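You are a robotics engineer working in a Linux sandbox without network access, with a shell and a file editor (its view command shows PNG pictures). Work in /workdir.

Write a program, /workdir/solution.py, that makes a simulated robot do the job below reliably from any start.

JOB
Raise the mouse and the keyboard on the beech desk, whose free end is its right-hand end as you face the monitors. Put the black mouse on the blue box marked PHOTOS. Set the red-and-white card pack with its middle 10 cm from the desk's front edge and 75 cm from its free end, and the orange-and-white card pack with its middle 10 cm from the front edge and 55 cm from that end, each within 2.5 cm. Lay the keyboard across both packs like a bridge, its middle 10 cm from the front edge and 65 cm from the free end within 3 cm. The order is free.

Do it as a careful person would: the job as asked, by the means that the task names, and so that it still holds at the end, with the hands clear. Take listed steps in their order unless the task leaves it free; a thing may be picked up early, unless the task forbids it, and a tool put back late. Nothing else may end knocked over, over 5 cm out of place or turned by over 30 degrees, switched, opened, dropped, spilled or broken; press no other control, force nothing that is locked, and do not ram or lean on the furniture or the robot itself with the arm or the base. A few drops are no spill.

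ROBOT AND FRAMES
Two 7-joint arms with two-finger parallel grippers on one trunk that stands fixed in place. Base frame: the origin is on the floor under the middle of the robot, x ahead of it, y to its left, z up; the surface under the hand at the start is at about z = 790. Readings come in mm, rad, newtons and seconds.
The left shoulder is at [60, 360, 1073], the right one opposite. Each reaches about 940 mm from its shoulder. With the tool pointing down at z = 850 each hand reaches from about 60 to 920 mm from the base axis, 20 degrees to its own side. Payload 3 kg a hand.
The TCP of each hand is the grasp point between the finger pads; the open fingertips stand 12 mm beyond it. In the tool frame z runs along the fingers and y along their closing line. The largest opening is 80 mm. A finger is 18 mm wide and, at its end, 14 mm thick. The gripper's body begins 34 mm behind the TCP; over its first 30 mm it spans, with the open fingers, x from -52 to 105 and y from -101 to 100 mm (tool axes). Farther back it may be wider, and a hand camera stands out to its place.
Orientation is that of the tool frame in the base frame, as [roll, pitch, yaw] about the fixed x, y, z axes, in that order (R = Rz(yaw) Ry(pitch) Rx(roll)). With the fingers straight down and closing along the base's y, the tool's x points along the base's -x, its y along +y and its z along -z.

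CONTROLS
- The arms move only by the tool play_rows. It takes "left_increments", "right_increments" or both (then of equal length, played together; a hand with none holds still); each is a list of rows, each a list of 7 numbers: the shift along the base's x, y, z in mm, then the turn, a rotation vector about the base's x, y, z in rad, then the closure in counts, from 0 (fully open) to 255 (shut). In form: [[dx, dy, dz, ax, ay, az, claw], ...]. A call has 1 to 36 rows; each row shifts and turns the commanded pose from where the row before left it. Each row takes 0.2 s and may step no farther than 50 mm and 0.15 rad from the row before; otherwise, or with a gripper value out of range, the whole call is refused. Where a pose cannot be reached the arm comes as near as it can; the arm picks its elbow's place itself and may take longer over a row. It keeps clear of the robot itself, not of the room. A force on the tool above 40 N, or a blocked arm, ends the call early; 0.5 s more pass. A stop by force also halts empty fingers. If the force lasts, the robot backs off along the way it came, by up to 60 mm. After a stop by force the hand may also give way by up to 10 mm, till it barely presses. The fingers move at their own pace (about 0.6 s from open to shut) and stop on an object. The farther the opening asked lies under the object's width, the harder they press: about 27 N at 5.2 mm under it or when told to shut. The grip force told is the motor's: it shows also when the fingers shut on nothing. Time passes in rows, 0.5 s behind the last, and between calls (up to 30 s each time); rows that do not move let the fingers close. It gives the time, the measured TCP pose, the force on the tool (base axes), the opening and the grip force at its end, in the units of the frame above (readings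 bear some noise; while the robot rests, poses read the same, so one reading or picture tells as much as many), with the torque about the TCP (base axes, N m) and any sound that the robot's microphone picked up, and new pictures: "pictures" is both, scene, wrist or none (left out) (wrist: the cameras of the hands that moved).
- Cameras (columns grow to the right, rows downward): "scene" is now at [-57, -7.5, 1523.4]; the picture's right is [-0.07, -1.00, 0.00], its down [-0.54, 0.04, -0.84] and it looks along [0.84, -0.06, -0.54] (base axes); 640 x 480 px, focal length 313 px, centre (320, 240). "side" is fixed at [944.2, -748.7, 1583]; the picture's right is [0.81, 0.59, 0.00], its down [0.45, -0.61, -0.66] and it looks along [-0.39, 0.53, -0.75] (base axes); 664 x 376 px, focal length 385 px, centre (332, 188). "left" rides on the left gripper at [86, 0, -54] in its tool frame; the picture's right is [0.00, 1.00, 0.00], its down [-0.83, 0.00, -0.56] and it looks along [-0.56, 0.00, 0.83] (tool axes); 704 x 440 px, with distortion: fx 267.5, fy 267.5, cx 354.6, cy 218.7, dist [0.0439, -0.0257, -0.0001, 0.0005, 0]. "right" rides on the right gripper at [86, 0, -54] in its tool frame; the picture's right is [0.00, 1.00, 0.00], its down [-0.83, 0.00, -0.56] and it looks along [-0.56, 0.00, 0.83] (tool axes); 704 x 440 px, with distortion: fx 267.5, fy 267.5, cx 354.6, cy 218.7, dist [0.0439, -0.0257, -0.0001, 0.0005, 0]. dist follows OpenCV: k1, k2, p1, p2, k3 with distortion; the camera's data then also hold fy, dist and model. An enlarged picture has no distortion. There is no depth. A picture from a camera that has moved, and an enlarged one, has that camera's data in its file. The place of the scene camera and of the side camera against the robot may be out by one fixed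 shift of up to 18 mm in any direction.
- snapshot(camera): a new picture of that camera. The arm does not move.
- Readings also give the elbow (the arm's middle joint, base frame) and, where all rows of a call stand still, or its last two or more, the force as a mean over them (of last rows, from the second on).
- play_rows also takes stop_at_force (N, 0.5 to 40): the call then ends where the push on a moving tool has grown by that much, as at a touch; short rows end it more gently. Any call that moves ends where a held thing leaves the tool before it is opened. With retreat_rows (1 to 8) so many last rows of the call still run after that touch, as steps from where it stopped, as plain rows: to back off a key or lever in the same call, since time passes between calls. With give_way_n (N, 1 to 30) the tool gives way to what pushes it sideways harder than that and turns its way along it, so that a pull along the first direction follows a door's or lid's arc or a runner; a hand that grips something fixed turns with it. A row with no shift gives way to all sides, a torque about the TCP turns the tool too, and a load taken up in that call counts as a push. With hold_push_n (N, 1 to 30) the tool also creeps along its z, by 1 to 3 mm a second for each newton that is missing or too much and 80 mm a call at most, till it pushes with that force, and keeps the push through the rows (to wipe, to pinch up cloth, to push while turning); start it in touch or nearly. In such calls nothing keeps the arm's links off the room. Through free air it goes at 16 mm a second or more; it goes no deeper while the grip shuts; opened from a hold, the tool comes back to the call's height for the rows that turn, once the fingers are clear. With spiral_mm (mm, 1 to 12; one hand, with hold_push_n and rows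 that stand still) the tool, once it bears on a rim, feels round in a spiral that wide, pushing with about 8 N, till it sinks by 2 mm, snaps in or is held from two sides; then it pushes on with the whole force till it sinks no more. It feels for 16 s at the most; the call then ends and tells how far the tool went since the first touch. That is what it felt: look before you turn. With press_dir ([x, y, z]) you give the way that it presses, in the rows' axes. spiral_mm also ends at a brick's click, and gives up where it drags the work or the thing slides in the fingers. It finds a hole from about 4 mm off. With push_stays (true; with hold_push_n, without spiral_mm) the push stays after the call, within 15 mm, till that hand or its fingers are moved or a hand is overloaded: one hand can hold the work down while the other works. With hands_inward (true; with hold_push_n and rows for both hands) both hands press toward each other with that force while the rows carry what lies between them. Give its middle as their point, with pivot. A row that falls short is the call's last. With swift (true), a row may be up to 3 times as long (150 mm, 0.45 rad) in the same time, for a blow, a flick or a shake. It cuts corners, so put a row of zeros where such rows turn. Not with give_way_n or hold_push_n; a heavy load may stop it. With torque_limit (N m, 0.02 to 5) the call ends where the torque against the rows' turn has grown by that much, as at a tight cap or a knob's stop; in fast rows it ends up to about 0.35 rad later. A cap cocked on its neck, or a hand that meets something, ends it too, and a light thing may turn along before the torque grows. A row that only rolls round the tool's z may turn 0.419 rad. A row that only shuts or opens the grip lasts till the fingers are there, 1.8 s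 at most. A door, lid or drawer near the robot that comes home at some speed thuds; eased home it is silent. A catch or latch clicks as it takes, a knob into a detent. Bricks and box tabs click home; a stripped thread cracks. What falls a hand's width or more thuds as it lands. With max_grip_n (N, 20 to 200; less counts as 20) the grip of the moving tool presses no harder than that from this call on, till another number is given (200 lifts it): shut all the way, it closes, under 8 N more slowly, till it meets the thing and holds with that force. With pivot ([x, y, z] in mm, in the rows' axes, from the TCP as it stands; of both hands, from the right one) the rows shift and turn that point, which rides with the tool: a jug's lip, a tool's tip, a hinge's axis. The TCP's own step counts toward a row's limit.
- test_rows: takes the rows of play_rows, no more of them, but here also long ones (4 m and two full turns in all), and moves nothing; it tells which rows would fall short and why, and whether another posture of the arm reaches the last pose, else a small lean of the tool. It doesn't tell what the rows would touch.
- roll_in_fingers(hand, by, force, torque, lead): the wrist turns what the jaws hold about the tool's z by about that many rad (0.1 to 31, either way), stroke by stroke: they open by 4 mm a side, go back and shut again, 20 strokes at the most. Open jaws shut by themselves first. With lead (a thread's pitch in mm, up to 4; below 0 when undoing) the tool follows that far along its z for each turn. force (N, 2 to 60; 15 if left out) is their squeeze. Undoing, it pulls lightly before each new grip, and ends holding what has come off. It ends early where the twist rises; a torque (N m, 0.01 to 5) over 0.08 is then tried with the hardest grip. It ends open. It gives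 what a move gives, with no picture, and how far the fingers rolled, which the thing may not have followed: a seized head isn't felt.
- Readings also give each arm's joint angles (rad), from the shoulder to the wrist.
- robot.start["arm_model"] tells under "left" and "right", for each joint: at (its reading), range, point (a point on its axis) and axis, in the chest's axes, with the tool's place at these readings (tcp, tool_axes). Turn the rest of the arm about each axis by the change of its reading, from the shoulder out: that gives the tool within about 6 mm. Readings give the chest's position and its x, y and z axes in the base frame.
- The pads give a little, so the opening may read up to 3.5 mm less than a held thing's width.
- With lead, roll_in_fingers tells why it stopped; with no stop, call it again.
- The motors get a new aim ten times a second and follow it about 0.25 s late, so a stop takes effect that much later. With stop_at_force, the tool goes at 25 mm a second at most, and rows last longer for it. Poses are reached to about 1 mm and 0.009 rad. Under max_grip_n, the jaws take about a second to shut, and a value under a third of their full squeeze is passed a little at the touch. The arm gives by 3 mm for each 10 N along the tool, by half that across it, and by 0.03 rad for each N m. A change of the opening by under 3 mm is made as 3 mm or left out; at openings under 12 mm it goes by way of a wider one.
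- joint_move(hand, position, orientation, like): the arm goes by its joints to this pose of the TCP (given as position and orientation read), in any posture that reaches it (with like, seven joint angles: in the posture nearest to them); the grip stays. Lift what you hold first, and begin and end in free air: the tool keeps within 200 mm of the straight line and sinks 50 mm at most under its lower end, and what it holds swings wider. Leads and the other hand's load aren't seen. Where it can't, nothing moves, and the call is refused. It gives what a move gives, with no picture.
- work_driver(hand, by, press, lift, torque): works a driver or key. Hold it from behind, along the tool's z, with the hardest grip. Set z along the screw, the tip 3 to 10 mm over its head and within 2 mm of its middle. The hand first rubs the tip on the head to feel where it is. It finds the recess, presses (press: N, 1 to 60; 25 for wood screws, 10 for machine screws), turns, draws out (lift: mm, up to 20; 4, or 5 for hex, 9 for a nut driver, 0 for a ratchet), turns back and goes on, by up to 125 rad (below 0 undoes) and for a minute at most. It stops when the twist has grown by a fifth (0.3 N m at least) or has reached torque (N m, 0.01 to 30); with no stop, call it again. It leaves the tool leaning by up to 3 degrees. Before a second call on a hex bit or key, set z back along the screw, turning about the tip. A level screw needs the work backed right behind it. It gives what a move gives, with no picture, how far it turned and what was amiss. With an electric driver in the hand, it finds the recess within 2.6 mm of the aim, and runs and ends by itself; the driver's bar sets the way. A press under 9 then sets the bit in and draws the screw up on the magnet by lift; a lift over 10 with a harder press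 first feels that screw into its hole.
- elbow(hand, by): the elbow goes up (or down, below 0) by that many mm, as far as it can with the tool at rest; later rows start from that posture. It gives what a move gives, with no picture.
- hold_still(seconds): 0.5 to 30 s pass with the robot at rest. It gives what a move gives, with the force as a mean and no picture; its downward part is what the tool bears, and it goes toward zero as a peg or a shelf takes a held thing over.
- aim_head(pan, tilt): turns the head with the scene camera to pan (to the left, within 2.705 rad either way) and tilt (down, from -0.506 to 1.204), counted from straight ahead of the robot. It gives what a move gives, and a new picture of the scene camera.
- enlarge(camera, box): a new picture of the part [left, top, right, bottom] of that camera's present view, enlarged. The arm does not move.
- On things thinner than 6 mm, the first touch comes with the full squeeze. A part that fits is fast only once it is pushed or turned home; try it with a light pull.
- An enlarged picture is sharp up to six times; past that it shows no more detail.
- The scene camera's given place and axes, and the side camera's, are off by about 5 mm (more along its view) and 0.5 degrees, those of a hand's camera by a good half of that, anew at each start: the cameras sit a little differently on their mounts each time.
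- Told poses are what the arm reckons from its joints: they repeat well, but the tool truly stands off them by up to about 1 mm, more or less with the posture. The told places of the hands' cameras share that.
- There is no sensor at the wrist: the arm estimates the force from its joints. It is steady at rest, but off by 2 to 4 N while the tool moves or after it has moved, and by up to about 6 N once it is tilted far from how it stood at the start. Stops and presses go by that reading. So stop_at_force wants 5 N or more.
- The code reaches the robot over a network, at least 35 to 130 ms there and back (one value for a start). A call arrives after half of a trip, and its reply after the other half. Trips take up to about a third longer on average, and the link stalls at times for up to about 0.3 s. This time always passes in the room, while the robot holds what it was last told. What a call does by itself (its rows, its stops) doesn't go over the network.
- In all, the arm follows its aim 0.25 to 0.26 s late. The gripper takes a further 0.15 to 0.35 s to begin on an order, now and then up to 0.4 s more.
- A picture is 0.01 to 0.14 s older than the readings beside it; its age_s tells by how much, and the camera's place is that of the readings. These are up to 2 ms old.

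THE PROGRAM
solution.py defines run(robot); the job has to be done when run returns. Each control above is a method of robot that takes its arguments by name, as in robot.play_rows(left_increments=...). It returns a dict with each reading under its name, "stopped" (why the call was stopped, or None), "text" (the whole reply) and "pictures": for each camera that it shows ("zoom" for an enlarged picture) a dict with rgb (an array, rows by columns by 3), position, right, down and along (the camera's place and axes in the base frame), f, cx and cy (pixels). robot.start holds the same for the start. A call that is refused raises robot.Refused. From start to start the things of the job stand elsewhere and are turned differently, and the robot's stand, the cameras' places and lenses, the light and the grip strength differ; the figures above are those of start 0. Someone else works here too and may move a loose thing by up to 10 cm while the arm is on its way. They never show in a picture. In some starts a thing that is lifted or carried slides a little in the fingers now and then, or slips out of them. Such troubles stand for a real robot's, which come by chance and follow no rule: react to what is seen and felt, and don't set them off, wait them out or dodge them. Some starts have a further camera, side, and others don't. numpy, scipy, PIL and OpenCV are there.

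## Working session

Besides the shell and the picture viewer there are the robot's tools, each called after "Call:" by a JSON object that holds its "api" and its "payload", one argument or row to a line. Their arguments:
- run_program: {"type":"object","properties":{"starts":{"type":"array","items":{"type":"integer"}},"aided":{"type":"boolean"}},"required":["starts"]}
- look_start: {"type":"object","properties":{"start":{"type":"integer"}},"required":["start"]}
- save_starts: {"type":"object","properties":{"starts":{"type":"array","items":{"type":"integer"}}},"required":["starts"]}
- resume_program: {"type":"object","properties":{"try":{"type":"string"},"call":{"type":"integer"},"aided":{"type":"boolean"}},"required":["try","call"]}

Start 0 reads:
time_s: 0.0
left_position: [592.5, 168.8, 1084.6]
left_orientation: [3.141, -0.002, 3.142]
left_wrist_force: [0.0, 0.0, 0.0]
left_torque: [0.0, 0.0, 0.0]
left_gripper_width: 80.0
left_gripper_force: 0.0
left_joint angles: [0.23, 0.045, 0.117, 1.977, -0.005, 1.121, 0.349]
left_elbow: [151.0, 329.0, 1385.0]
right_position: [558.1, -286.2, 1073.8]
right_orientation: [-3.141, 0.0, -3.141]
right_wrist_force: [0.0, 0.0, 0.0]
right_torque: [0.0, 0.0, 0.0]
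right_gripper_width: 80.0
right_gripper_force: 0.0
right_joint angles: [0.093, -0.131, 0.054, 2.213, 0.009, 1.059, 0.141]
right_elbow: [100.0, -352.0, 1396.9]
chest position: [0.1, -0.0, 1072.9]
chest axes: [[1.0, 0.0, 0.0], [0.0, 1.0, 0.0], [0.0, 0.0, 1.0]]
head pan, tilt: [-0.07, 0.574]
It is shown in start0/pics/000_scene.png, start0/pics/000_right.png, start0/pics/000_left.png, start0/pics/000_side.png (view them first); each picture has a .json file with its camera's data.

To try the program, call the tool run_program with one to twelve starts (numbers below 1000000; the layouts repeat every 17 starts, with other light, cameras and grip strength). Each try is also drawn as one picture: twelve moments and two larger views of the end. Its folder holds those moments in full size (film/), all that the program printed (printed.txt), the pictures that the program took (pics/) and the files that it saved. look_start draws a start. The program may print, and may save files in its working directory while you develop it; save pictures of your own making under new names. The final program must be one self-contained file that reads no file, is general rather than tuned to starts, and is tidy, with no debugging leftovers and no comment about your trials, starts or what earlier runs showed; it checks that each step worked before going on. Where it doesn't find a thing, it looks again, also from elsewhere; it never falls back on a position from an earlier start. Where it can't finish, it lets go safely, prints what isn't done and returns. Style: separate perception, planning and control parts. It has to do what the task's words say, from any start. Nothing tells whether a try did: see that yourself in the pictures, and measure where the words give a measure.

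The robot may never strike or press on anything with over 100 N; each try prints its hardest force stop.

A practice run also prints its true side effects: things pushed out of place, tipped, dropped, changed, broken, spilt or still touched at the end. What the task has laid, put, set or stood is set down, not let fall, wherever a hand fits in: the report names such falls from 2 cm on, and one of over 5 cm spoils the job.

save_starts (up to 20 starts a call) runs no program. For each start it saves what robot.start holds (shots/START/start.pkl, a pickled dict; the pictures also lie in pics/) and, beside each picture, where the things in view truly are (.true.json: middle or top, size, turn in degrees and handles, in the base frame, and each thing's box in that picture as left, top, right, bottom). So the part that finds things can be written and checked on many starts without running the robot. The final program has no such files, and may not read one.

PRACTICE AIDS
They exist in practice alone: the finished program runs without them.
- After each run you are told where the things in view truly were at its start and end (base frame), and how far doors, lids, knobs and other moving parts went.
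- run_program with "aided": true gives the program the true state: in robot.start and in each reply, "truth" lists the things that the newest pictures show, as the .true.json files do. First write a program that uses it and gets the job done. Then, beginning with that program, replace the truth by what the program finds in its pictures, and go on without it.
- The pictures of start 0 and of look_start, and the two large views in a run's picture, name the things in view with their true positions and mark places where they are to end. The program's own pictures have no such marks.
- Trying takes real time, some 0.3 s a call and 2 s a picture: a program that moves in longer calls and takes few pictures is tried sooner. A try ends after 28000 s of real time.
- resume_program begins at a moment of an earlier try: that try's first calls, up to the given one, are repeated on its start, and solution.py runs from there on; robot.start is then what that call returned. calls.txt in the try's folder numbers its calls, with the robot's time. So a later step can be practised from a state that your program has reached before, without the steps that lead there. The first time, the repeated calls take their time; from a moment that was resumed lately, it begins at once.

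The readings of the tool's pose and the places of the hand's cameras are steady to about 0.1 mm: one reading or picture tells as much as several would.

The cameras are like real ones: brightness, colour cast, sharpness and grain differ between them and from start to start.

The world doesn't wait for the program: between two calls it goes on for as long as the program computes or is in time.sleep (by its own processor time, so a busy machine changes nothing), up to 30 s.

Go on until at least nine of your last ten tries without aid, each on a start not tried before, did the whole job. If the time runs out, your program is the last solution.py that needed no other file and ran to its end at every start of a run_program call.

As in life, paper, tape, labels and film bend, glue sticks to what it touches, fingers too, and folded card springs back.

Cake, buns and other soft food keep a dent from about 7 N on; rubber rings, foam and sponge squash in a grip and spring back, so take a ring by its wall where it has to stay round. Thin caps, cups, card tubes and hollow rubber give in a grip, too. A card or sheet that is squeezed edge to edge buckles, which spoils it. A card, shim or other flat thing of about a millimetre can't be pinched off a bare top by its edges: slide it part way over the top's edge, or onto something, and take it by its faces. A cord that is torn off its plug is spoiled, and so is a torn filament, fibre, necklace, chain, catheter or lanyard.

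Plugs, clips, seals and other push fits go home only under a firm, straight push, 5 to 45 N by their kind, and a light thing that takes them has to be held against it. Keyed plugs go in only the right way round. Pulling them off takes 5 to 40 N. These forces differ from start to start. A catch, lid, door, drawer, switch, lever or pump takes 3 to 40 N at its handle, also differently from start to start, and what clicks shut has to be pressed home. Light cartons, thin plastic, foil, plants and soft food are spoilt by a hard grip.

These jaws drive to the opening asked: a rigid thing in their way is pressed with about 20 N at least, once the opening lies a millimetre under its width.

```bash
cd /workdir; ls -laR . | head -50; cat start0/pics/*.json; nproc; free -g; python3 -V; pip list 2>/dev/null
```

```text
.:
total 16
drwxr-xr-x  4 agent agent 4096 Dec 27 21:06 .
drwxr-xr-x 22 root  root  4096 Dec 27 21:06 ..
drwxr-xr-x  2 agent agent 4096 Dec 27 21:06 pics
drwxr-xr-x  3 agent agent 4096 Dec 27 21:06 start0

./pics:
total 8
drwxr-xr-x 2 agent agent 4096 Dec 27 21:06 .
drwxr-xr-x 4 agent agent 4096 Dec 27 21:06 ..

./start0:
total 12
drwxr-xr-x 3 agent agent 4096 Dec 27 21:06 .
drwxr-xr-x 4 agent agent 4096 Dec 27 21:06 ..
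drwxr-xr-x 2 agent agent 4096 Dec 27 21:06 pics

./start0/pics:
total 1760
drwxr-xr-x 2 agent agent   4096 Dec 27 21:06 .
drwxr-xr-x 3 agent agent   4096 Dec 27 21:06 ..
-rw-r--r-- 1 agent agent    274 Jan  1  1970 000_left.json
-rw-r--r-- 1 agent agent 403343 Jan  1  1970 000_left.png
-rw-r--r-- 1 agent agent    273 Jan  1  1970 000_right.json
-rw-r--r-- 1 agent agent 417210 Jan  1  1970 000_right.png
-rw-r--r-- 1 agent agent    196 Jan  1  1970 000_scene.json
-rw-r--r-- 1 agent agent 494730 Jan  1  1970 000_scene.png
-rw-r--r-- 1 agent agent    196 Jan  1  1970 000_side.json
-rw-r--r-- 1 agent agent 455721 Jan  1  1970 000_side.png
{"position": [506.5, 168.7, 1139.3], "right": [0.0014, 1.0, -0.0004], "down": [0.8274, -0.0009, 0.5615], "along": [0.5615, -0.0011, -0.8274], "f": 267.5, "cx": 354.6, "cy": 218.7, "fy": 267.5, "dist": [0.0439, -0.0257, -0.0001, 0.0005, 0], "model": "radial", "age_s": 0.031}{"position": [472.1, -286.2, 1128.6], "right": [0.0005, 1.0, -0.001], "down": [0.8273, 0.0001, 0.5617], "along": [0.5617, -0.0012, -0.8273], "f": 267.5, "cx": 354.6, "cy": 218.7, "fy": 267.5, "dist": [0.0439, -0.0257, -0.0001, 0.0005, 0], "model": "radial", "age_s": 0.024}{"position": [-57.0, -7.5, 1523.4], "right": [-0.0705, -0.9975, 0.0], "down": [-0.5414, 0.0383, -0.8399], "along": [0.8378, -0.0592, -0.5427], "f": 312.6, "cx": 320.0, "cy": 240.0, "age_s": 0.033}{"position": [944.2, -748.7, 1583.0], "right": [0.8051, 0.5932, 0.0], "down": [0.4474, -0.6072, -0.6566], "along": [-0.3895, 0.5286, -0.7542], "f": 385.3, "cx": 332.0, "cy": 188.0, "age_s": 0.105}2
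               total        used        free      shared  buff/cache   available
Mem:               3           0           3           0           0           3
Swap:              0           0           0
Python 3.13.15
```

View /workdir/start0/pics/000_scene.png

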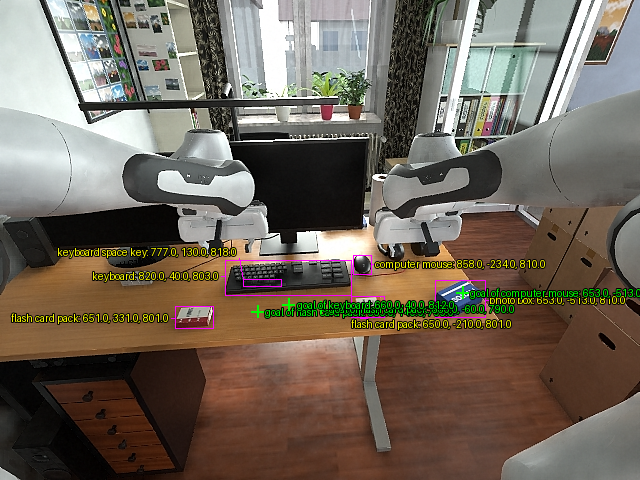

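View /workdir/start0/pics/000_side.png

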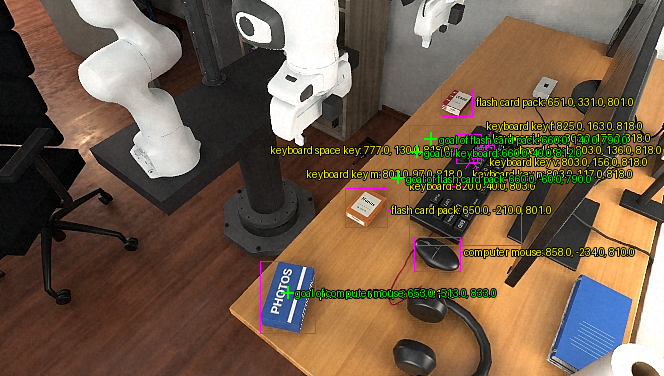

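View /workdir/start0/pics/000_left.png

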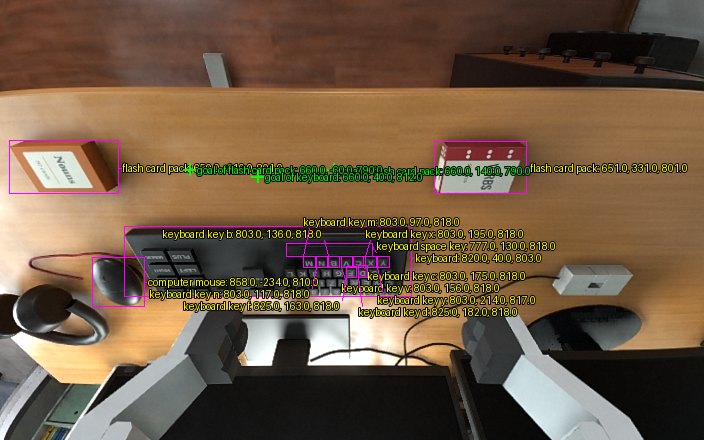

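View /workdir/start0/pics/000_right.png

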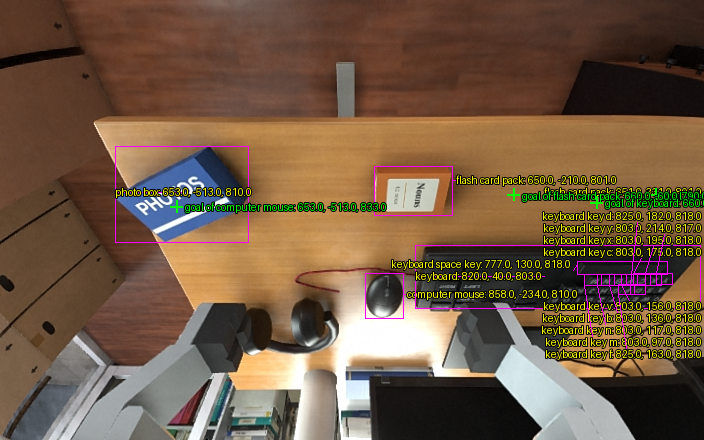

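Call:
{"api": "save_starts", "payload": {
  "starts": [0,1,2,3,4,5,6,7,8,9,10,11,12,13,14,15,16]
}}

```text
shots/0: start.pkl, pics/000_scene.true.json, pics/000_right.true.json, pics/000_left.true.json, pics/000_side.true.json
shots/1: start.pkl, pics/000_scene.true.json, pics/000_right.true.json, pics/000_left.true.json, pics/000_side.true.json
shots/2: start.pkl, pics/000_scene.true.json, pics/000_right.true.json, pics/000_left.true.json, pics/000_side.true.json
shots/3: start.pkl, pics/000_scene.true.json, pics/000_right.true.json, pics/000_left.true.json, pics/000_side.true.json
shots/4: start.pkl, pics/000_scene.true.json, pics/000_right.true.json, pics/000_left.true.json, pics/000_side.true.json
shots/5: start.pkl, pics/000_scene.true.json, pics/000_right.true.json, pics/000_left.true.json, pics/000_side.true.json
shots/6: start.pkl, pics/000_scene.true.json, pics/000_right.true.json, pics/000_left.true.json, pics/000_side.true.json
shots/7: start.pkl, pics/000_scene.true.json, pics/000_right.true.json, pics/000_left.true.json, pics/000_side.true.json
shots/8: start.pkl, pics/000_scene.true.json, pics/000_right.true.json, pics/000_left.true.json, pics/000_side.true.json
shots/9: start.pkl, pics/000_scene.true.json, pics/000_right.true.json, pics/000_left.true.json, pics/000_side.true.json
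shots/10: start.pkl, pics/000_scene.true.json, pics/000_right.true.json, pics/000_left.true.json, pics/000_side.true.json
shots/11: start.pkl, pics/000_scene.true.json, pics/000_right.true.json, pics/000_left.true.json, pics/000_side.true.json
shots/12: start.pkl, pics/000_scene.true.json, pics/000_right.true.json, pics/000_left.true.json, pics/000_side.true.json
shots/13: start.pkl, pics/000_scene.true.json, pics/000_right.true.json, pics/000_left.true.json, pics/000_side.true.json
shots/14: start.pkl, pics/000_scene.true.json, pics/000_right.true.json, pics/000_left.true.json, pics/000_side.true.json
shots/15: start.pkl, pics/000_scene.true.json, pics/000_right.true.json, pics/000_left.true.json, pics/000_side.true.json
shots/16: start.pkl, pics/000_scene.true.json, pics/000_right.true.json, pics/000_left.true.json, pics/000_side.true.json
```

```bash
cd /workdir; ls shots/0 shots/0/pics; cat shots/0/pics/000_scene.true.json; echo; cat shots/0/pics/000_right.true.json; echo; python3 -c "
import pickle,numpy as np
s=pickle.load(open('shots/0/start.pkl','rb'))
for k,v in s.items():
    if k=='pictures':
        for c,p in v.items(): print(c,{a:(b if a!='rgb' else b.shape) for a,b in p.items()})
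    else: print(k,repr(v))
import cv2,scipy;print(cv2.__version__,scipy.__version__,np.__version__)
"; python3 -c "import matplotlib" ; python3 -c "import mujoco"
```

```text
shots/0:
pics
start.pkl

shots/0/pics:
000_left.json
000_left.png
000_left.true.json
000_right.json
000_right.png
000_right.true.json
000_scene.json
000_scene.png
000_scene.true.json
000_side.json
000_side.png
000_side.true.json
{"time_s": 0.0, "things": [{"name": "computer mouse", "centre": [858.0, -234.0, 810.0], "size": [66.0, 112.0, 40.0], "yaw": 87.0, "tilt": 0, "foot_top_z": [790.0, 830.0], "box": [353, 255, 371, 274]}, {"name": "photo box", "centre": [653.0, -513.0, 810.0], "size": [130.0, 80.0, 40.0], "yaw": 115.0, "tilt": 0, "foot_top_z": [790.0, 830.0], "box": [435, 280, 485, 317]}, {"name": "flash card pack", "centre": [651.0, 331.0, 801.0], "size": [65.0, 95.0, 22.0], "yaw": 0.0, "tilt": 0, "foot_top_z": [790.0, 812.0], "box": [175, 306, 213, 328]}, {"name": "beech desk", "top": [910.0, 220.0, 790.0], "size": [1600.0, 660.0], "yaw": -90.0}, {"name": "flash card pack", "centre": [650.0, -210.0, 801.0], "size": [65.0, 95.0, 22.0], "yaw": 0.0, "tilt": 0, "foot_top_z": [790.0, 812.0], "box": [351, 296, 384, 317]}, {"name": "keyboard", "centre": [820.0, 40.0, 803.0], "size": [430.0, 135.0, 22.0], "yaw": -90.0, "tilt": 0, "foot_top_z": [790.0, 816.0], "box": [225, 260, 351, 295]}, {"name": "keyboard space key", "centre": [777.0, 130.0, 818.0], "handles": [[777.0, 130.0, 823.0]], "moves": "slides", "axis": [0.0, -0.01, -1.0], "now": -0.0, "shut_open": [0.0, 2.0], "box": [243, 279, 281, 286]}, {"name": "keyboard key c", "centre": [803.0, 175.0, 818.0], "handles": [[803.0, 175.0, 822.0]], "moves": "slides", "axis": [0.0, -0.01, -1.0], "now": -0.0, "shut_open": [0.0, 2.0]}, {"name": "keyboard key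 v", "centre": [803.0, 156.0, 818.0], "handles": [[803.0, 156.0, 822.0]], "moves": "slides", "axis": [0.0, -0.01, -1.0], "now": -0.0, "shut_open": [0.0, 2.0]}, {"name": "keyboard key x", "centre": [803.0, 195.0, 818.0], "handles": [[803.0, 195.0, 822.0]], "moves": "slides", "axis": [0.0, -0.01, -1.0], "now": -0.0, "shut_open": [0.0, 2.0]}, {"name": "keyboard key b", "centre": [803.0, 136.0, 818.0], "handles": [[803.0, 136.0, 822.0]], "moves": "slides", "axis": [0.0, -0.01, -1.0], "now": -0.0, "shut_open": [0.0, 2.0]}, {"name": "keyboard key y", "centre": [803.0, 214.0, 817.0], "handles": [[803.0, 214.0, 822.0]], "moves": "slides", "axis": [0.0, -0.01, -1.0], "now": -0.0, "shut_open": [0.0, 2.0]}, {"name": "keyboard key n", "centre": [803.0, 117.0, 818.0], "handles": [[803.0, 117.0, 823.0]], "moves": "slides", "axis": [0.0, -0.01, -1.0], "now": -0.0, "shut_open": [0.0, 2.0]}, {"name": "keyboard key m", "centre": [803.0, 97.0, 818.0], "handles": [[803.0, 97.0, 823.0]], "moves": "slides", "axis": [0.0, -0.01, -1.0], "now": -0.0, "shut_open": [0.0, 2.0]}, {"name": "keyboard key f", "centre": [825.0, 163.0, 818.0], "handles": [[825.0, 163.0, 822.0]], "moves": "slides", "axis": [0.0, -0.01, -1.0], "now": -0.0, "shut_open": [0.0, 2.0]}, {"name": "keyboard key d", "centre": [825.0, 182.0, 818.0], "handles": [[825.0, 182.0, 822.0]], "moves": "slides", "axis": [0.0, -0.01, -1.0], "now": -0.0, "shut_open": [0.0, 2.0]}]}
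{"time_s": 0.0, "things": [{"name": "computer mouse", "centre": [858.0, -234.0, 810.0], "size": [66.0, 112.0, 40.0], "yaw": 87.0, "tilt": 0, "foot_top_z": [790.0, 830.0], "box": [365, 273, 403, 318]}, {"name": "photo box", "centre": [653.0, -513.0, 810.0], "size": [130.0, 80.0, 40.0], "yaw": 115.0, "tilt": 0, "foot_top_z": [790.0, 830.0], "box": [115, 146, 248, 242]}, {"name": "flash card pack", "centre": [651.0, 331.0, 801.0], "size": [65.0, 95.0, 22.0], "yaw": 0.0, "tilt": 0, "foot_top_z": [790.0, 812.0], "box": [734, 168, 759, 216]}, {"name": "beech desk", "top": [910.0, 220.0, 790.0], "size": [1600.0, 660.0], "yaw": -90.0}, {"name": "flash card pack", "centre": [650.0, -210.0, 801.0], "size": [65.0, 95.0, 22.0], "yaw": 0.0, "tilt": 0, "foot_top_z": [790.0, 812.0], "box": [374, 166, 452, 215]}, {"name": "keyboard", "centre": [820.0, 40.0, 803.0], "size": [430.0, 135.0, 22.0], "yaw": -90.0, "tilt": 0, "foot_top_z": [790.0, 816.0], "box": [415, 245, 700, 308]}, {"name": "keyboard space key", "centre": [777.0, 130.0, 818.0], "handles": [[777.0, 130.0, 823.0]], "moves": "slides", "axis": [0.0, -0.01, -1.0], "now": -0.0, "shut_open": [0.0, 2.0], "box": [577, 261, 667, 274]}, {"name": "keyboard key c", "centre": [803.0, 175.0, 818.0], "handles": [[803.0, 175.0, 822.0]], "moves": "slides", "axis": [0.0, -0.01, -1.0], "now": -0.0, "shut_open": [0.0, 2.0], "box": [633, 273, 650, 285]}, {"name": "keyboard key v", "centre": [803.0, 156.0, 818.0], "handles": [[803.0, 156.0, 822.0]], "moves": "slides", "axis": [0.0, -0.01, -1.0], "now": -0.0, "shut_open": [0.0, 2.0], "box": [621, 274, 637, 285]}, {"name": "keyboard key x", "centre": [803.0, 195.0, 818.0], "handles": [[803.0, 195.0, 822.0]], "moves": "slides", "axis": [0.0, -0.01, -1.0], "now": -0.0, "shut_open": [0.0, 2.0], "box":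 [645, 273, 661, 285]}, {"name": "keyboard key b", "centre": [803.0, 136.0, 818.0], "handles": [[803.0, 136.0, 822.0]], "moves": "slides", "axis": [0.0, -0.01, -1.0], "now": -0.0, "shut_open": [0.0, 2.0], "box": [609, 274, 626, 285]}, {"name": "keyboard key y", "centre": [803.0, 214.0, 817.0], "handles": [[803.0, 214.0, 822.0]], "moves": "slides", "axis": [0.0, -0.01, -1.0], "now": -0.0, "shut_open": [0.0, 2.0], "box": [656, 273, 672, 284]}, {"name": "keyboard key n", "centre": [803.0, 117.0, 818.0], "handles": [[803.0, 117.0, 823.0]], "moves": "slides", "axis": [0.0, -0.01, -1.0], "now": -0.0, "shut_open": [0.0, 2.0], "box": [597, 274, 614, 285]}, {"name": "keyboard key m", "centre": [803.0, 97.0, 818.0], "handles": [[803.0, 97.0, 823.0]], "moves": "slides", "axis": [0.0, -0.01, -1.0], "now": -0.0, "shut_open": [0.0, 2.0], "box": [584, 274, 601, 285]}, {"name": "keyboard key f", "centre": [825.0, 163.0, 818.0], "handles": [[825.0, 163.0, 822.0]], "moves": "slides", "axis": [0.0, -0.01, -1.0], "now": -0.0, "shut_open": [0.0, 2.0], "box": [618, 284, 634, 294]}, {"name": "keyboard key d", "centre": [825.0, 182.0, 818.0], "handles": [[825.0, 182.0, 822.0]], "moves": "slides", "axis": [0.0, -0.01, -1.0], "now": -0.0, "shut_open": [0.0, 2.0], "box": [630, 284, 645, 294]}]}
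stopped None
text 'time_s: 0.0\nleft_position: [592.5, 168.8, 1084.6]\nleft_orientation: [3.141, -0.002, 3.142]\nleft_wrist_force: [0.0, 0.0, 0.0]\nleft_torque: [0.0, 0.0, 0.0]\nleft_gripper_width: 80.0\nleft_gripper_force: 0.0\nleft_joint angles: [0.23, 0.045, 0.117, 1.977, -0.005, 1.121, 0.349]\nleft_elbow: [151.0, 329.0, 1385.0]\nright_position: [558.1, -286.2, 1073.8]\nright_orientation: [-3.141, 0.0, -3.141]\nright_wrist_force: [0.0, 0.0, 0.0]\nright_torque: [0.0, 0.0, 0.0]\nright_gripper_width: 80.0\nright_gripper_force: 0.0\nright_joint angles: [0.093, -0.131, 0.054, 2.213, 0.009, 1.059, 0.141]\nright_elbow: [100.0, -352.0, 1396.9]\nchest position: [0.1, -0.0, 1072.9]\nchest axes: [[1.0, 0.0, 0.0], [0.0, 1.0, 0.0], [0.0, 0.0, 1.0]]\nhead pan, tilt: [-0.07, 0.574]'
time_s 0.0
left_position [592.5, 168.8, 1084.6]
left_orientation [3.141, -0.002, 3.142]
left_wrist_force [0.0, 0.0, 0.0]
left_torque [0.0, 0.0, 0.0]
left_gripper_width 80.0
left_gripper_force 0.0
left_joint angles [0.23, 0.045, 0.117, 1.977, -0.005, 1.121, 0.349]
left_elbow [151.0, 329.0, 1385.0]
right_position [558.1, -286.2, 1073.8]
right_orientation [-3.141, 0.0, -3.141]
right_wrist_force [0.0, 0.0, 0.0]
right_torque [0.0, 0.0, 0.0]
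right_gripper_width 80.0
right_gripper_force 0.0
right_joint angles [0.093, -0.131, 0.054, 2.213, 0.009, 1.059, 0.141]
right_elbow [100.0, -352.0, 1396.9]
chest position [0.1, -0.0, 1072.9]
chest axes [[1.0, 0.0, 0.0], [0.0, 1.0, 0.0], [0.0, 0.0, 1.0]]
head pan, tilt [-0.07, 0.574]
scene {'position': array([ -57. ,   -7.5, 1523.4]), 'right': array([-0.0705, -0.9975,  0.    ]), 'down': array([-0.5414,  0.0383, -0.8399]), 'along': array([ 0.8378, -0.0592, -0.5427]), 'f': 312.6, 'cx': 320.0, 'cy': 240.0, 'age_s': 0.033, 'rgb': (480, 640, 3)}
right {'position': array([ 472.1, -286.2, 1128.6]), 'right': array([ 5.e-04,  1.e+00, -1.e-03]), 'down': array([8.273e-01, 1.000e-04, 5.617e-01]), 'along': array([ 0.5617, -0.0012, -0.8273]), 'f': 267.5, 'cx': 354.6, 'cy': 218.7, 'fy': 267.5, 'dist': array([ 0.0439, -0.0257, -0.0001,  0.0005,  0.    ]), 'model': 'radial', 'age_s': 0.024, 'rgb': (440, 704, 3)}
left {'position': array([ 506.5,  168.7, 1139.3]), 'right': array([ 1.4e-03,  1.0e+00, -4.0e-04]), 'down': array([ 0.8274, -0.0009,  0.5615]), 'along': array([ 0.5615, -0.0011, -0.8274]), 'f': 267.5, 'cx': 354.6, 'cy': 218.7, 'fy': 267.5, 'dist': array([ 0.0439, -0.0257, -0.0001,  0.0005,  0.    ]), 'model': 'radial', 'age_s': 0.031, 'rgb': (440, 704, 3)}
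side {'position': array([ 944.2, -748.7, 1583. ]), 'right': array([0.8051, 0.5932, 0.    ]), 'down': array([ 0.4474, -0.6072, -0.6566]), 'along': array([-0.3895,  0.5286, -0.7542]), 'f': 385.3, 'cx': 332.0, 'cy': 188.0, 'age_s': 0.105, 'rgb': (376, 664, 3)}
arm_model {'left': {'at': [0.22969, 0.04485, 0.11676, 1.97728, -0.00593, 1.12085, 0.34837], 'range': [[-2.86234, 2.86234], [-1.72788, 1.72788], [-2.86234, 2.86234], [0.10472, 3.03687], [-2.86234, 2.86234], [-0.57596, 3.12414], [-3.64774, 2.07694]], 'point': [[60.0, 360.0, 0.0], [60.0, 360.0, 0.0], [73.8, 356.8, 315.7], [151.3, 328.8, 312.0], [510.1, 198.8, 218.8], [510.1, 198.8, 218.8], [592.6, 168.7, 111.7]], 'axis': [[0.0, 0.0, -1.0], [0.2277, 0.9737, 0.0], [-0.0437, 0.0102, -0.999], [0.3395, 0.9406, -0.0052], [-0.8457, 0.3077, 0.436], [0.3419, 0.9397, 0.0001], [0.0011, -0.0006, 1.0]], 'slides': [False, False, False, False, False, False, False], 'tcp': [592.5, 168.8, 11.7], 'tool_axes': [[-1.0, 0.0006, 0.0011], [0.0006, 1.0, 0.0006], [-0.0011, 0.0006, -1.0]]}, 'right': {'at': [0.09198, -0.13125, 0.05358, 2.21395, 0.00803, 1.05924, 0.14067], 'range': [[-2.86234, 2.86234], [-1.72788, 1.72788], [-2.86234, 2.86234], [0.10472, 3.03687], [-2.86234, 2.86234], [-0.57596, 3.12414], [-3.64774, 2.07694]], 'point': [[60.0, -360.0, 0.0], [60.0, -360.0, 0.0], [18.8, -363.8, 313.3], [99.7, -351.9, 324.1], [471.1, -298.4, 207.9], [471.1, -298.4, 207.9], [558.2, -286.1, 100.8]], 'axis': [[0.0, 0.0, 1.0], [-0.0919, 0.9958, 0.0], [-0.1303, -0.012, 0.9914], [-0.1446, 0.9895, -0.007], [0.8631, 0.1227, -0.4899], [-0.1407, 0.9901, 0.0001], [-0.0005, 0.0, -1.0]], 'slides': [False, False, False, False, False, False, False], 'tcp': [558.1, -286.1, 0.8], 'tool_axes': [[-1.0, -0.0005, 0.0005], [-0.0005, 1.0, 0.0], [-0.0005, 0.0, -1.0]]}}
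4.12.0 1.16.1 2.3.5Traceback (most recent call last):
  File "<string>", line 1, in <module>
    import matplotlib
ModuleNotFoundError: No module named 'matplotlib'
```

```bash
cd /workdir; cat > tab.py <<'E'
import json,pickle,glob,sys
for s in map(int,sys.argv[1:]):
    st=pickle.load(open(f'shots/{s}/start.pkl','rb'))
    T={}
    for f in glob.glob(f'shots/{s}/pics/*.true.json'):
        for t in json.load(open(f))['things']:
            if 'key ' in t['name'] or 'space' in t['name']: continue
            T[(t['name'],tuple(t.get('centre',t.get('top'))))]=t
    print('---',s,list(st['pictures']),st['left_position'],st['right_position'],st['head pan, tilt'],st['chest position'], st['pictures']['scene']['f'],st['pictures']['left']['f'],st['pictures']['right']['f'])
    for k in sorted(T):
        t=T[k];print('   ',k[0],k[1],t['size'],t['yaw'])
E
python3 tab.py $(seq 0 16)
python3 - <<'E'
import cv2,numpy as np
for cam in ['scene','left','right']:
    ims=[cv2.imread(f'/workdir/shots/{s}/pics/000_{cam}.png') for s in range(17)]
    for k in range(3):
        sub=ims[k*6:k*6+6]
        while len(sub)<6: sub.append(np.zeros_like(ims[0]))
        cv2.imwrite(f'/workdir/pics/m_{cam}{k}.png',np.vstack([np.hstack(sub[i*2:i*2+2]) for i in range(3)]))
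E
```

```text
--- 0 ['scene', 'right', 'left', 'side'] [592.5, 168.8, 1084.6] [558.1, -286.2, 1073.8] [-0.07, 0.574] [0.1, -0.0, 1072.9] 312.6 267.5 267.5
    beech desk (910.0, 220.0, 790.0) [1600.0, 660.0] -90.0
    computer mouse (858.0, -234.0, 810.0) [66.0, 112.0, 40.0] 87.0
    flash card pack (650.0, -210.0, 801.0) [65.0, 95.0, 22.0] 0.0
    flash card pack (651.0, 331.0, 801.0) [65.0, 95.0, 22.0] 0.0
    keyboard (820.0, 40.0, 803.0) [430.0, 135.0, 22.0] -90.0
    photo box (653.0, -513.0, 810.0) [130.0, 80.0, 40.0] 115.0
--- 1 ['scene', 'right', 'left', 'side'] [531.5, 144.2, 1013.3] [517.9, -307.3, 1099.1] [-0.01, 0.911] [0.0, 0.1, 1073.1] 241.5 267.5 267.5
    beech desk (860.0, 170.0, 790.0) [1600.0, 660.0] -90.0
    computer mouse (830.0, -285.0, 810.0) [66.0, 112.0, 40.0] -100.0
    flash card pack (600.0, -260.0, 801.0) [65.0, 95.0, 22.0] 0.0
    flash card pack (620.0, 290.0, 801.0) [65.0, 95.0, 22.0] 0.0
    keyboard (770.0, -10.0, 803.0) [430.0, 135.0, 22.0] -90.0
    photo box (613.0, -362.0, 810.0) [130.0, 80.0, 40.0] -178.0
--- 2 ['scene', 'right', 'left', 'side'] [505.4, 187.6, 1080.8] [557.2, -388.2, 1076.3] [-0.031, 0.712] [-0.1, 0.0, 1073.0] 290.6 267.5 267.5Traceback (most recent call last):
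  File "/workdir/tab.py", line 11, in <module>
    t=T[k];print('   ',k[0],k[1],t['size'],t['yaw'])
                                 ~^^^^^^^^
KeyError: 'size'
```

```bash
cd /workdir; sed -i "s/t\['size'\],t\['yaw'\]/t.get('size'),t.get('yaw'),'' if 'size' in t else t/" tab.py; python3 tab.py $(seq 0 16)
```

```text
--- 0 ['scene', 'right', 'left', 'side'] [592.5, 168.8, 1084.6] [558.1, -286.2, 1073.8] [-0.07, 0.574] [0.1, -0.0, 1072.9] 312.6 267.5 267.5
    beech desk (910.0, 220.0, 790.0) [1600.0, 660.0] -90.0 
    computer mouse (858.0, -234.0, 810.0) [66.0, 112.0, 40.0] 87.0 
    flash card pack (650.0, -210.0, 801.0) [65.0, 95.0, 22.0] 0.0 
    flash card pack (651.0, 331.0, 801.0) [65.0, 95.0, 22.0] 0.0 
    keyboard (820.0, 40.0, 803.0) [430.0, 135.0, 22.0] -90.0 
    photo box (653.0, -513.0, 810.0) [130.0, 80.0, 40.0] 115.0 
--- 1 ['scene', 'right', 'left', 'side'] [531.5, 144.2, 1013.3] [517.9, -307.3, 1099.1] [-0.01, 0.911] [0.0, 0.1, 1073.1] 241.5 267.5 267.5
    beech desk (860.0, 170.0, 790.0) [1600.0, 660.0] -90.0 
    computer mouse (830.0, -285.0, 810.0) [66.0, 112.0, 40.0] -100.0 
    flash card pack (600.0, -260.0, 801.0) [65.0, 95.0, 22.0] 0.0 
    flash card pack (620.0, 290.0, 801.0) [65.0, 95.0, 22.0] 0.0 
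    keyboard (770.0, -10.0, 803.0) [430.0, 135.0, 22.0] -90.0 
    photo box (613.0, -362.0, 810.0) [130.0, 80.0, 40.0] -178.0 
--- 2 ['scene', 'right', 'left', 'side'] [505.4, 187.6, 1080.8] [557.2, -388.2, 1076.3] [-0.031, 0.712] [-0.1, 0.0, 1073.0] 290.6 267.5 267.5
    audio lead (826.0, -351.0, 792.0) None None {'name': 'audio lead', 'centre': [826.0, -351.0, 792.0], 'corners': [[840.0, -441.0, 792.0], [825.0, -214.0, 792.0], [825.0, -214.0, 792.0], [829.0, -440.0, 792.0]], 'top_z': 793.0, 'box': [19, 289, 115, 314]}
    beech desk (910.0, 170.0, 790.0) [1600.0, 660.0] -90.0 
    computer mouse (880.0, -285.0, 810.0) [66.0, 112.0, 40.0] -100.0 
    flash card pack (655.0, -241.0, 801.0) [65.0, 95.0, 22.0] 0.0 
    flash card pack (680.0, 304.0, 801.0) [65.0, 95.0, 22.0] 0.0 
    keyboard (820.0, -10.0, 803.0) [430.0, 135.0, 22.0] -90.0 
    keyboard minus key (786.0, -185.0, 820.0) None None {'name': 'keyboard minus key', 'centre': [786.0, -185.0, 820.0], 'handles': [[786.0, -185.0, 825.0]], 'moves': 'slides', 'axis': [0.0, -0.01, -1.0], 'now': -0.0, 'shut_open': [0.0, 2.0], 'box': [118, 290, 146, 302]}
    photo box (647.0, -450.0, 810.0) [130.0, 80.0, 40.0] -92.0 
--- 3 ['scene', 'right', 'left', 'side'] [521.4, 239.1, 1036.4] [522.7, -182.4, 1081.7] [0.082, 0.726] [0.0, 0.1, 1073.0] 265.7 267.5 267.5
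    beech desk (860.0, 270.0, 790.0) [1600.0, 660.0] -90.0 
    computer mouse (830.0, -185.0, 810.0) [66.0, 112.0, 40.0] -100.0 
    flash card pack (620.0, 390.0, 801.0) [65.0, 95.0, 22.0] 0.0 
    flash card pack (635.0, -158.0, 801.0) [65.0, 95.0, 22.0] 0.0 
    keyboard (770.0, 90.0, 803.0) [430.0, 135.0, 22.0] -90.0 
    photo box (654.0, -344.0, 810.0) [130.0, 80.0, 40.0] -49.0 
--- 4 ['scene', 'right', 'left', 'side'] [662.7, 105.2, 1066.0] [479.0, -301.9, 1113.3] [-0.155, 0.691] [-0.0, -0.0, 1072.9] 262.5 267.5 267.5
    beech desk (860.0, 170.0, 790.0) [1600.0, 660.0] -90.0 
    computer mouse (830.0, -285.0, 810.0) [66.0, 112.0, 40.0] -100.0 
    flash card pack (616.0, -274.0, 801.0) [65.0, 95.0, 22.0] 0.0 
    flash card pack (629.0, 309.0, 801.0) [65.0, 95.0, 22.0] 0.0 
    keyboard (770.0, -10.0, 803.0) [430.0, 135.0, 22.0] -90.0 
    photo box (653.0, -572.0, 810.0) [130.0, 80.0, 40.0] -87.0 
--- 5 ['scene', 'right', 'left', 'side'] [588.9, 319.1, 1029.1] [549.0, -247.8, 1106.8] [-0.098, 0.808] [-0.1, -0.1, 1073.0] 320.8 267.5 267.5
    beech desk (860.0, 270.0, 790.0) [1600.0, 660.0] -90.0 
    computer mouse (830.0, -185.0, 810.0) [66.0, 112.0, 40.0] -100.0 
    flash card pack (608.0, 388.0, 801.0) [65.0, 95.0, 22.0] 0.0 
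    flash card pack (622.0, -140.0, 801.0) [65.0, 95.0, 22.0] 0.0 
    keyboard (770.0, 90.0, 803.0) [430.0, 135.0, 22.0] -90.0 
    photo box (562.0, -275.0, 810.0) [130.0, 80.0, 40.0] -164.0 
--- 6 ['scene', 'right', 'left', 'side'] [647.4, 243.5, 1095.5] [600.5, -270.2, 1047.9] [-0.091, 0.719] [0.0, -0.1, 1073.0] 318.8 267.5 267.5
    beech desk (860.0, 270.0, 790.0) [1600.0, 660.0] -90.0 
    computer mouse (830.0, -185.0, 810.0) [66.0, 112.0, 40.0] -100.0 
    flash card pack (585.0, -152.0, 801.0) [65.0, 95.0, 22.0] 0.0 
    flash card pack (620.0, 390.0, 801.0) [65.0, 95.0, 22.0] 0.0 
    keyboard (770.0, 90.0, 803.0) [430.0, 135.0, 22.0] -90.0 
    photo box (632.0, -397.0, 810.0) [130.0, 80.0, 40.0] -111.0 
--- 7 ['scene', 'right', 'left', 'side'] [617.0, 235.0, 1048.5] [502.8, -353.3, 1094.6] [-0.206, 0.798] [0.2, -0.1, 1073.1] 258.5 267.5 267.5
    beech desk (910.0, 170.0, 790.0) [1600.0, 660.0] -90.0 
    computer mouse (880.0, -285.0, 810.0) [66.0, 112.0, 40.0] -100.0 
    flash card pack (634.0, -256.0, 801.0) [65.0, 95.0, 22.0] 0.0 
    flash card pack (656.0, 292.0, 801.0) [65.0, 95.0, 22.0] 0.0 
    keyboard (820.0, -10.0, 803.0) [430.0, 135.0, 22.0] -90.0 
    photo box (612.0, -432.0, 810.0) [130.0, 80.0, 40.0] 90.0 
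--- 8 ['scene', 'right', 'left', 'side'] [640.1, 201.1, 1045.1] [554.0, -383.0, 1045.5] [-0.134, 0.648] [0.1, 0.0, 1073.2] 270.7 267.5 267.5
    beech desk (860.0, 170.0, 790.0) [1600.0, 660.0] -90.0 
    computer mouse (830.0, -285.0, 810.0) [66.0, 112.0, 40.0] -100.0 
    flash card pack (610.0, 309.0, 801.0) [65.0, 95.0, 22.0] 0.0 
    flash card pack (639.0, -247.0, 801.0) [65.0, 95.0, 22.0] 0.0 
    keyboard (770.0, -10.0, 803.0) [430.0, 135.0, 22.0] -90.0 
    photo box (652.0, -428.0, 810.0) [130.0, 80.0, 40.0] -104.0 
--- 9 ['scene', 'right', 'left', 'side'] [512.6, 119.4, 1077.0] [571.7, -326.3, 1018.7] [-0.201, 0.86] [0.2, -0.1, 1072.9] 324.6 267.5 267.5
    audio lead (776.0, -351.0, 792.0) None None {'name': 'audio lead', 'centre': [776.0, -351.0, 792.0], 'corners': [[790.0, -441.0, 792.0], [775.0, -214.0, 792.0], [775.0, -214.0, 792.0], [779.0, -440.0, 792.0]], 'top_z': 794.0, 'box': [43, 265, 149, 291]}
    beech desk (860.0, 170.0, 790.0) [1600.0, 660.0] -90.0 
    computer mouse (830.0, -285.0, 810.0) [66.0, 112.0, 40.0] -100.0 
    flash card pack (608.0, -243.0, 801.0) [65.0, 95.0, 22.0] 0.0 
    flash card pack (621.0, 273.0, 801.0) [65.0, 95.0, 22.0] 0.0 
    keyboard (785.0, -9.0, 803.0) [430.0, 135.0, 22.0] -90.0 
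    keyboard down key (807.0, -184.0, 820.0) None None {'name': 'keyboard down key', 'centre': [807.0, -184.0, 820.0], 'handles': [[807.0, -184.0, 825.0]], 'moves': 'slides', 'axis': [0.0, -0.01, -1.0], 'now': -0.0, 'shut_open': [0.0, 2.0], 'box': [170, 291, 196, 303]}
    keyboard end key (835.0, -184.0, 820.0) None None {'name': 'keyboard end key', 'centre': [835.0, -184.0, 820.0], 'handles': [[835.0, -184.0, 825.0]], 'moves': 'slides', 'axis': [0.0, -0.01, -1.0], 'now': -0.0, 'shut_open': [0.0, 2.0], 'box': [176, 302, 200, 314]}
    keyboard left key (779.0, -144.0, 820.0) None None {'name': 'keyboard left key', 'centre': [779.0, -144.0, 820.0], 'handles': [[779.0, -144.0, 824.0]], 'moves': 'slides', 'axis': [0.0, -0.01, -1.0], 'now': -0.0, 'shut_open': [0.0, 2.0], 'box': [188, 280, 214, 292]}
    keyboard minus key (751.0, -184.0, 820.0) None None {'name': 'keyboard minus key', 'centre': [751.0, -184.0, 820.0], 'handles': [[751.0, -184.0, 825.0]], 'moves': 'slides', 'axis': [0.0, -0.01, -1.0], 'now': -0.0, 'shut_open': [0.0, 2.0], 'box': [156, 269, 184, 282]}
    keyboard plus key (751.0, -144.0, 820.0) None None {'name': 'keyboard plus key', 'centre': [751.0, -144.0, 820.0], 'handles': [[751.0, -144.0, 824.0]], 'moves': 'slides', 'axis': [0.0, -0.01, -1.0], 'now': -0.0, 'shut_open': [0.0, 2.0], 'box': [182, 269, 209, 281]}
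    keyboard right key (779.0, -184.0, 820.0) None None {'name': 'keyboard right key', 'centre': [779.0, -184.0, 820.0], 'handles': [[779.0, -184.0, 825.0]], 'moves': 'slides', 'axis': [0.0, -0.01, -1.0], 'now': -0.0, 'shut_open': [0.0, 2.0], 'box': [163, 280, 190, 293]}
    keyboard up key (807.0, -144.0, 820.0) None None {'name': 'keyboard up key', 'centre': [807.0, -144.0, 820.0], 'handles': [[807.0, -144.0, 824.0]], 'moves': 'slides', 'axis': [0.0, -0.01, -1.0], 'now': -0.0, 'shut_open': [0.0, 2.0], 'box': [194, 292, 210, 303]}
    photo box (683.0, -592.0, 810.0) [130.0, 80.0, 40.0] -81.0 
--- 10 ['scene', 'right', 'left', 'side'] [520.2, 169.1, 1063.8] [529.2, -183.8, 1102.6] [0.042, 0.738] [-0.0, -0.2, 1073.0] 254.6 267.5 267.5
    beech desk (860.0, 270.0, 790.0) [1600.0, 660.0] -90.0 
    computer mouse (830.0, -185.0, 810.0) [66.0, 112.0, 40.0] -100.0 
    flash card pack (605.0, -175.0, 801.0) [65.0, 95.0, 22.0] 0.0 
    flash card pack (620.0, 390.0, 801.0) [65.0, 95.0, 22.0] 0.0 
    keyboard (770.0, 90.0, 803.0) [430.0, 135.0, 22.0] -90.0 
    photo box (684.0, -451.0, 810.0) [130.0, 80.0, 40.0] 73.0 
--- 11 ['scene', 'right', 'left', 'side'] [579.8, 201.1, 1052.8] [645.5, -205.8, 1046.6] [-0.145, 0.642] [0.0, 0.1, 1073.0] 296.3 267.5 267.5
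    audio lead (776.0, -251.0, 792.0) None None {'name': 'audio lead', 'centre': [776.0, -251.0, 792.0], 'corners': [[791.0, -341.0, 792.0], [775.0, -114.0, 792.0], [775.0, -114.0, 792.0], [779.0, -339.0, 792.0]], 'top_z': 793.0, 'box': [9, 244, 126, 275]}
    beech desk (860.0, 270.0, 790.0) [1600.0, 660.0] -90.0 
    computer mouse (830.0, -185.0, 810.0) [66.0, 112.0, 40.0] -100.0 
    flash card pack (608.0, 381.0, 801.0) [65.0, 95.0, 22.0] 0.0 
    flash card pack (629.0, -174.0, 801.0) [65.0, 95.0, 22.0] 0.0 
    keyboard (770.0, 90.0, 803.0) [430.0, 135.0, 22.0] -90.0 
    keyboard minus key (736.0, -85.0, 820.0) None None {'name': 'keyboard minus key', 'centre': [736.0, -85.0, 820.0], 'handles': [[736.0, -85.0, 825.0]], 'moves': 'slides', 'axis': [0.0, -0.01, -1.0], 'now': -0.0, 'shut_open': [0.0, 2.0], 'box': [128, 239, 163, 255]}
    keyboard plus key (736.0, -45.0, 820.0) None None {'name': 'keyboard plus key', 'centre': [736.0, -45.0, 820.0], 'handles': [[736.0, -45.0, 824.0]], 'moves': 'slides', 'axis': [0.0, -0.01, -1.0], 'now': -0.0, 'shut_open': [0.0, 2.0], 'box': [159, 239, 192, 255]}
    keyboard right key (764.0, -85.0, 820.0) None None {'name': 'keyboard right key', 'centre': [764.0, -85.0, 820.0], 'handles': [[764.0, -85.0, 825.0]], 'moves': 'slides', 'axis': [0.0, -0.01, -1.0], 'now': -0.0, 'shut_open': [0.0, 2.0], 'box': [138, 255, 170, 270]}
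    photo box (598.0, -337.0, 810.0) [130.0, 80.0, 40.0] -56.0 
--- 12 ['scene', 'right', 'left', 'side'] [548.1, 106.1, 1050.2] [515.4, -374.8, 1089.4] [-0.082, 0.651] [-0.1, -0.1, 1073.2] 247.0 267.5 267.5
    beech desk (910.0, 170.0, 790.0) [1600.0, 660.0] -90.0 
    computer mouse (880.0, -285.0, 810.0) [66.0, 112.0, 40.0] -100.0 
    flash card pack (650.0, -260.0, 801.0) [65.0, 95.0, 22.0] 0.0 
    flash card pack (652.0, 288.0, 801.0) [65.0, 95.0, 22.0] 0.0 
    keyboard (820.0, -10.0, 803.0) [430.0, 135.0, 22.0] -90.0 
    photo box (674.0, -510.0, 810.0) [130.0, 80.0, 40.0] -118.0 
--- 13 ['scene', 'right', 'left', 'side'] [595.8, 101.4, 1112.8] [497.1, -344.8, 1092.1] [-0.23, 0.887] [-0.1, 0.2, 1073.3] 291.3 267.5 267.5
    beech desk (860.0, 170.0, 790.0) [1600.0, 660.0] -90.0 
    computer mouse (830.0, -285.0, 810.0) [66.0, 112.0, 40.0] -100.0 
    flash card pack (624.0, 280.0, 801.0) [65.0, 95.0, 22.0] 0.0 
    flash card pack (636.0, -253.0, 801.0) [65.0, 95.0, 22.0] 0.0 
    keyboard (770.0, -10.0, 803.0) [430.0, 135.0, 22.0] -90.0 
    photo box (612.0, -519.0, 810.0) [130.0, 80.0, 40.0] -96.0 
--- 14 ['scene', 'right', 'left', 'side'] [595.0, 270.7, 1074.5] [654.2, -227.8, 1031.3] [-0.138, 0.553] [-0.0, 0.1, 1073.0] 244.4 267.5 267.5
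    audio lead (827.0, -251.0, 793.0) None None {'name': 'audio lead', 'centre': [827.0, -251.0, 793.0], 'corners': [[841.0, -341.0, 792.0], [825.0, -114.0, 792.0], [825.0, -114.0, 792.0], [830.0, -340.0, 792.0]], 'top_z': 796.0, 'box': [-4, 256, 106, 284]}
    beech desk (910.0, 270.0, 790.0) [1600.0, 660.0] -90.0 
    computer mouse (880.0, -185.0, 810.0) [66.0, 112.0, 40.0] -100.0 
    flash card pack (650.0, -160.0, 801.0) [65.0, 95.0, 22.0] 0.0 
    flash card pack (670.0, 390.0, 801.0) [65.0, 95.0, 22.0] 0.0 
    keyboard (818.0, 98.0, 803.0) [430.0, 135.0, 22.0] -90.0 
    keyboard down key (840.0, -77.0, 820.0) None None {'name': 'keyboard down key', 'centre': [840.0, -77.0, 820.0], 'handles': [[840.0, -76.0, 824.0]], 'moves': 'slides', 'axis': [0.0, -0.01, -1.0], 'now': -0.0, 'shut_open': [0.0, 2.0], 'box': [122, 277, 152, 291]}
    keyboard left key (812.0, -37.0, 820.0) None None {'name': 'keyboard left key', 'centre': [812.0, -37.0, 820.0], 'handles': [[812.0, -36.0, 824.0]], 'moves': 'slides', 'axis': [0.0, -0.01, -1.0], 'now': -0.0, 'shut_open': [0.0, 2.0], 'box': [140, 264, 171, 278]}
    keyboard minus key (784.0, -77.0, 820.0) None None {'name': 'keyboard minus key', 'centre': [784.0, -77.0, 820.0], 'handles': [[784.0, -76.0, 824.0]], 'moves': 'slides', 'axis': [0.0, -0.01, -1.0], 'now': -0.0, 'shut_open': [0.0, 2.0], 'box': [105, 250, 136, 265]}
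    keyboard plus key (784.0, -37.0, 820.0) None None {'name': 'keyboard plus key', 'centre': [784.0, -37.0, 820.0], 'handles': [[784.0, -36.0, 824.0]], 'moves': 'slides', 'axis': [0.0, -0.01, -1.0], 'now': -0.0, 'shut_open': [0.0, 2.0], 'box': [132, 250, 163, 265]}
    keyboard right key (812.0, -77.0, 820.0) None None {'name': 'keyboard right key', 'centre': [812.0, -77.0, 820.0], 'handles': [[812.0, -76.0, 824.0]], 'moves': 'slides', 'axis': [0.0, -0.01, -1.0], 'now': -0.0, 'shut_open': [0.0, 2.0], 'box': [113, 264, 144, 278]}
    photo box (631.0, -382.0, 810.0) [130.0, 80.0, 40.0] 139.0 
--- 15 ['scene', 'right', 'left', 'side'] [618.6, 187.8, 1064.5] [602.1, -349.5, 1085.2] [-0.18, 0.799] [-0.0, -0.1, 1072.9] 245.0 267.5 267.5
    beech desk (860.0, 220.0, 790.0) [1600.0, 660.0] -90.0 
    computer mouse (830.0, -235.0, 810.0) [66.0, 112.0, 40.0] -100.0 
    flash card pack (593.0, -221.0, 801.0) [65.0, 95.0, 22.0] 0.0 
    flash card pack (607.0, 364.0, 801.0) [65.0, 95.0, 22.0] 0.0 
    keyboard (750.0, 44.0, 803.0) [430.0, 135.0, 22.0] -90.0 
    photo box (545.0, -481.0, 810.0) [130.0, 80.0, 40.0] 95.0 
--- 16 ['scene', 'right', 'left', 'side'] [575.2, 183.1, 1109.1] [568.3, -192.0, 1085.7] [0.003, 0.648] [0.1, 0.1, 1073.0] 285.1 267.5 267.5
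    beech desk (860.0, 270.0, 790.0) [1600.0, 660.0] -90.0 
    computer mouse (830.0, -185.0, 810.0) [66.0, 112.0, 40.0] -100.0 
    flash card pack (614.0, -142.0, 801.0) [65.0, 95.0, 22.0] 0.0 
    flash card pack (637.0, 387.0, 801.0) [65.0, 95.0, 22.0] 0.0 
    keyboard (770.0, 90.0, 803.0) [430.0, 135.0, 22.0] -90.0 
    keyboard minus key (736.0, -85.0, 820.0) None None {'name': 'keyboard minus key', 'centre': [736.0, -85.0, 820.0], 'handles': [[736.0, -85.0, 825.0]], 'moves': 'slides', 'axis': [0.0, -0.01, -1.0], 'now': -0.0, 'shut_open': [0.0, 2.0], 'box': [167, 221, 196, 235]}
    keyboard plus key (736.0, -45.0, 820.0) None None {'name': 'keyboard plus key', 'centre': [736.0, -45.0, 820.0], 'handles': [[736.0, -45.0, 824.0]], 'moves': 'slides', 'axis': [0.0, -0.01, -1.0], 'now': -0.0, 'shut_open': [0.0, 2.0], 'box': [193, 221, 221, 235]}
    keyboard right key (764.0, -85.0, 820.0) None None {'name': 'keyboard right key', 'centre': [764.0, -85.0, 820.0], 'handles': [[764.0, -85.0, 825.0]], 'moves': 'slides', 'axis': [0.0, -0.01, -1.0], 'now': -0.0, 'shut_open': [0.0, 2.0], 'box': [174, 235, 201, 249]}
    photo box (693.0, -372.0, 810.0) [130.0, 80.0, 40.0] -84.0 
```

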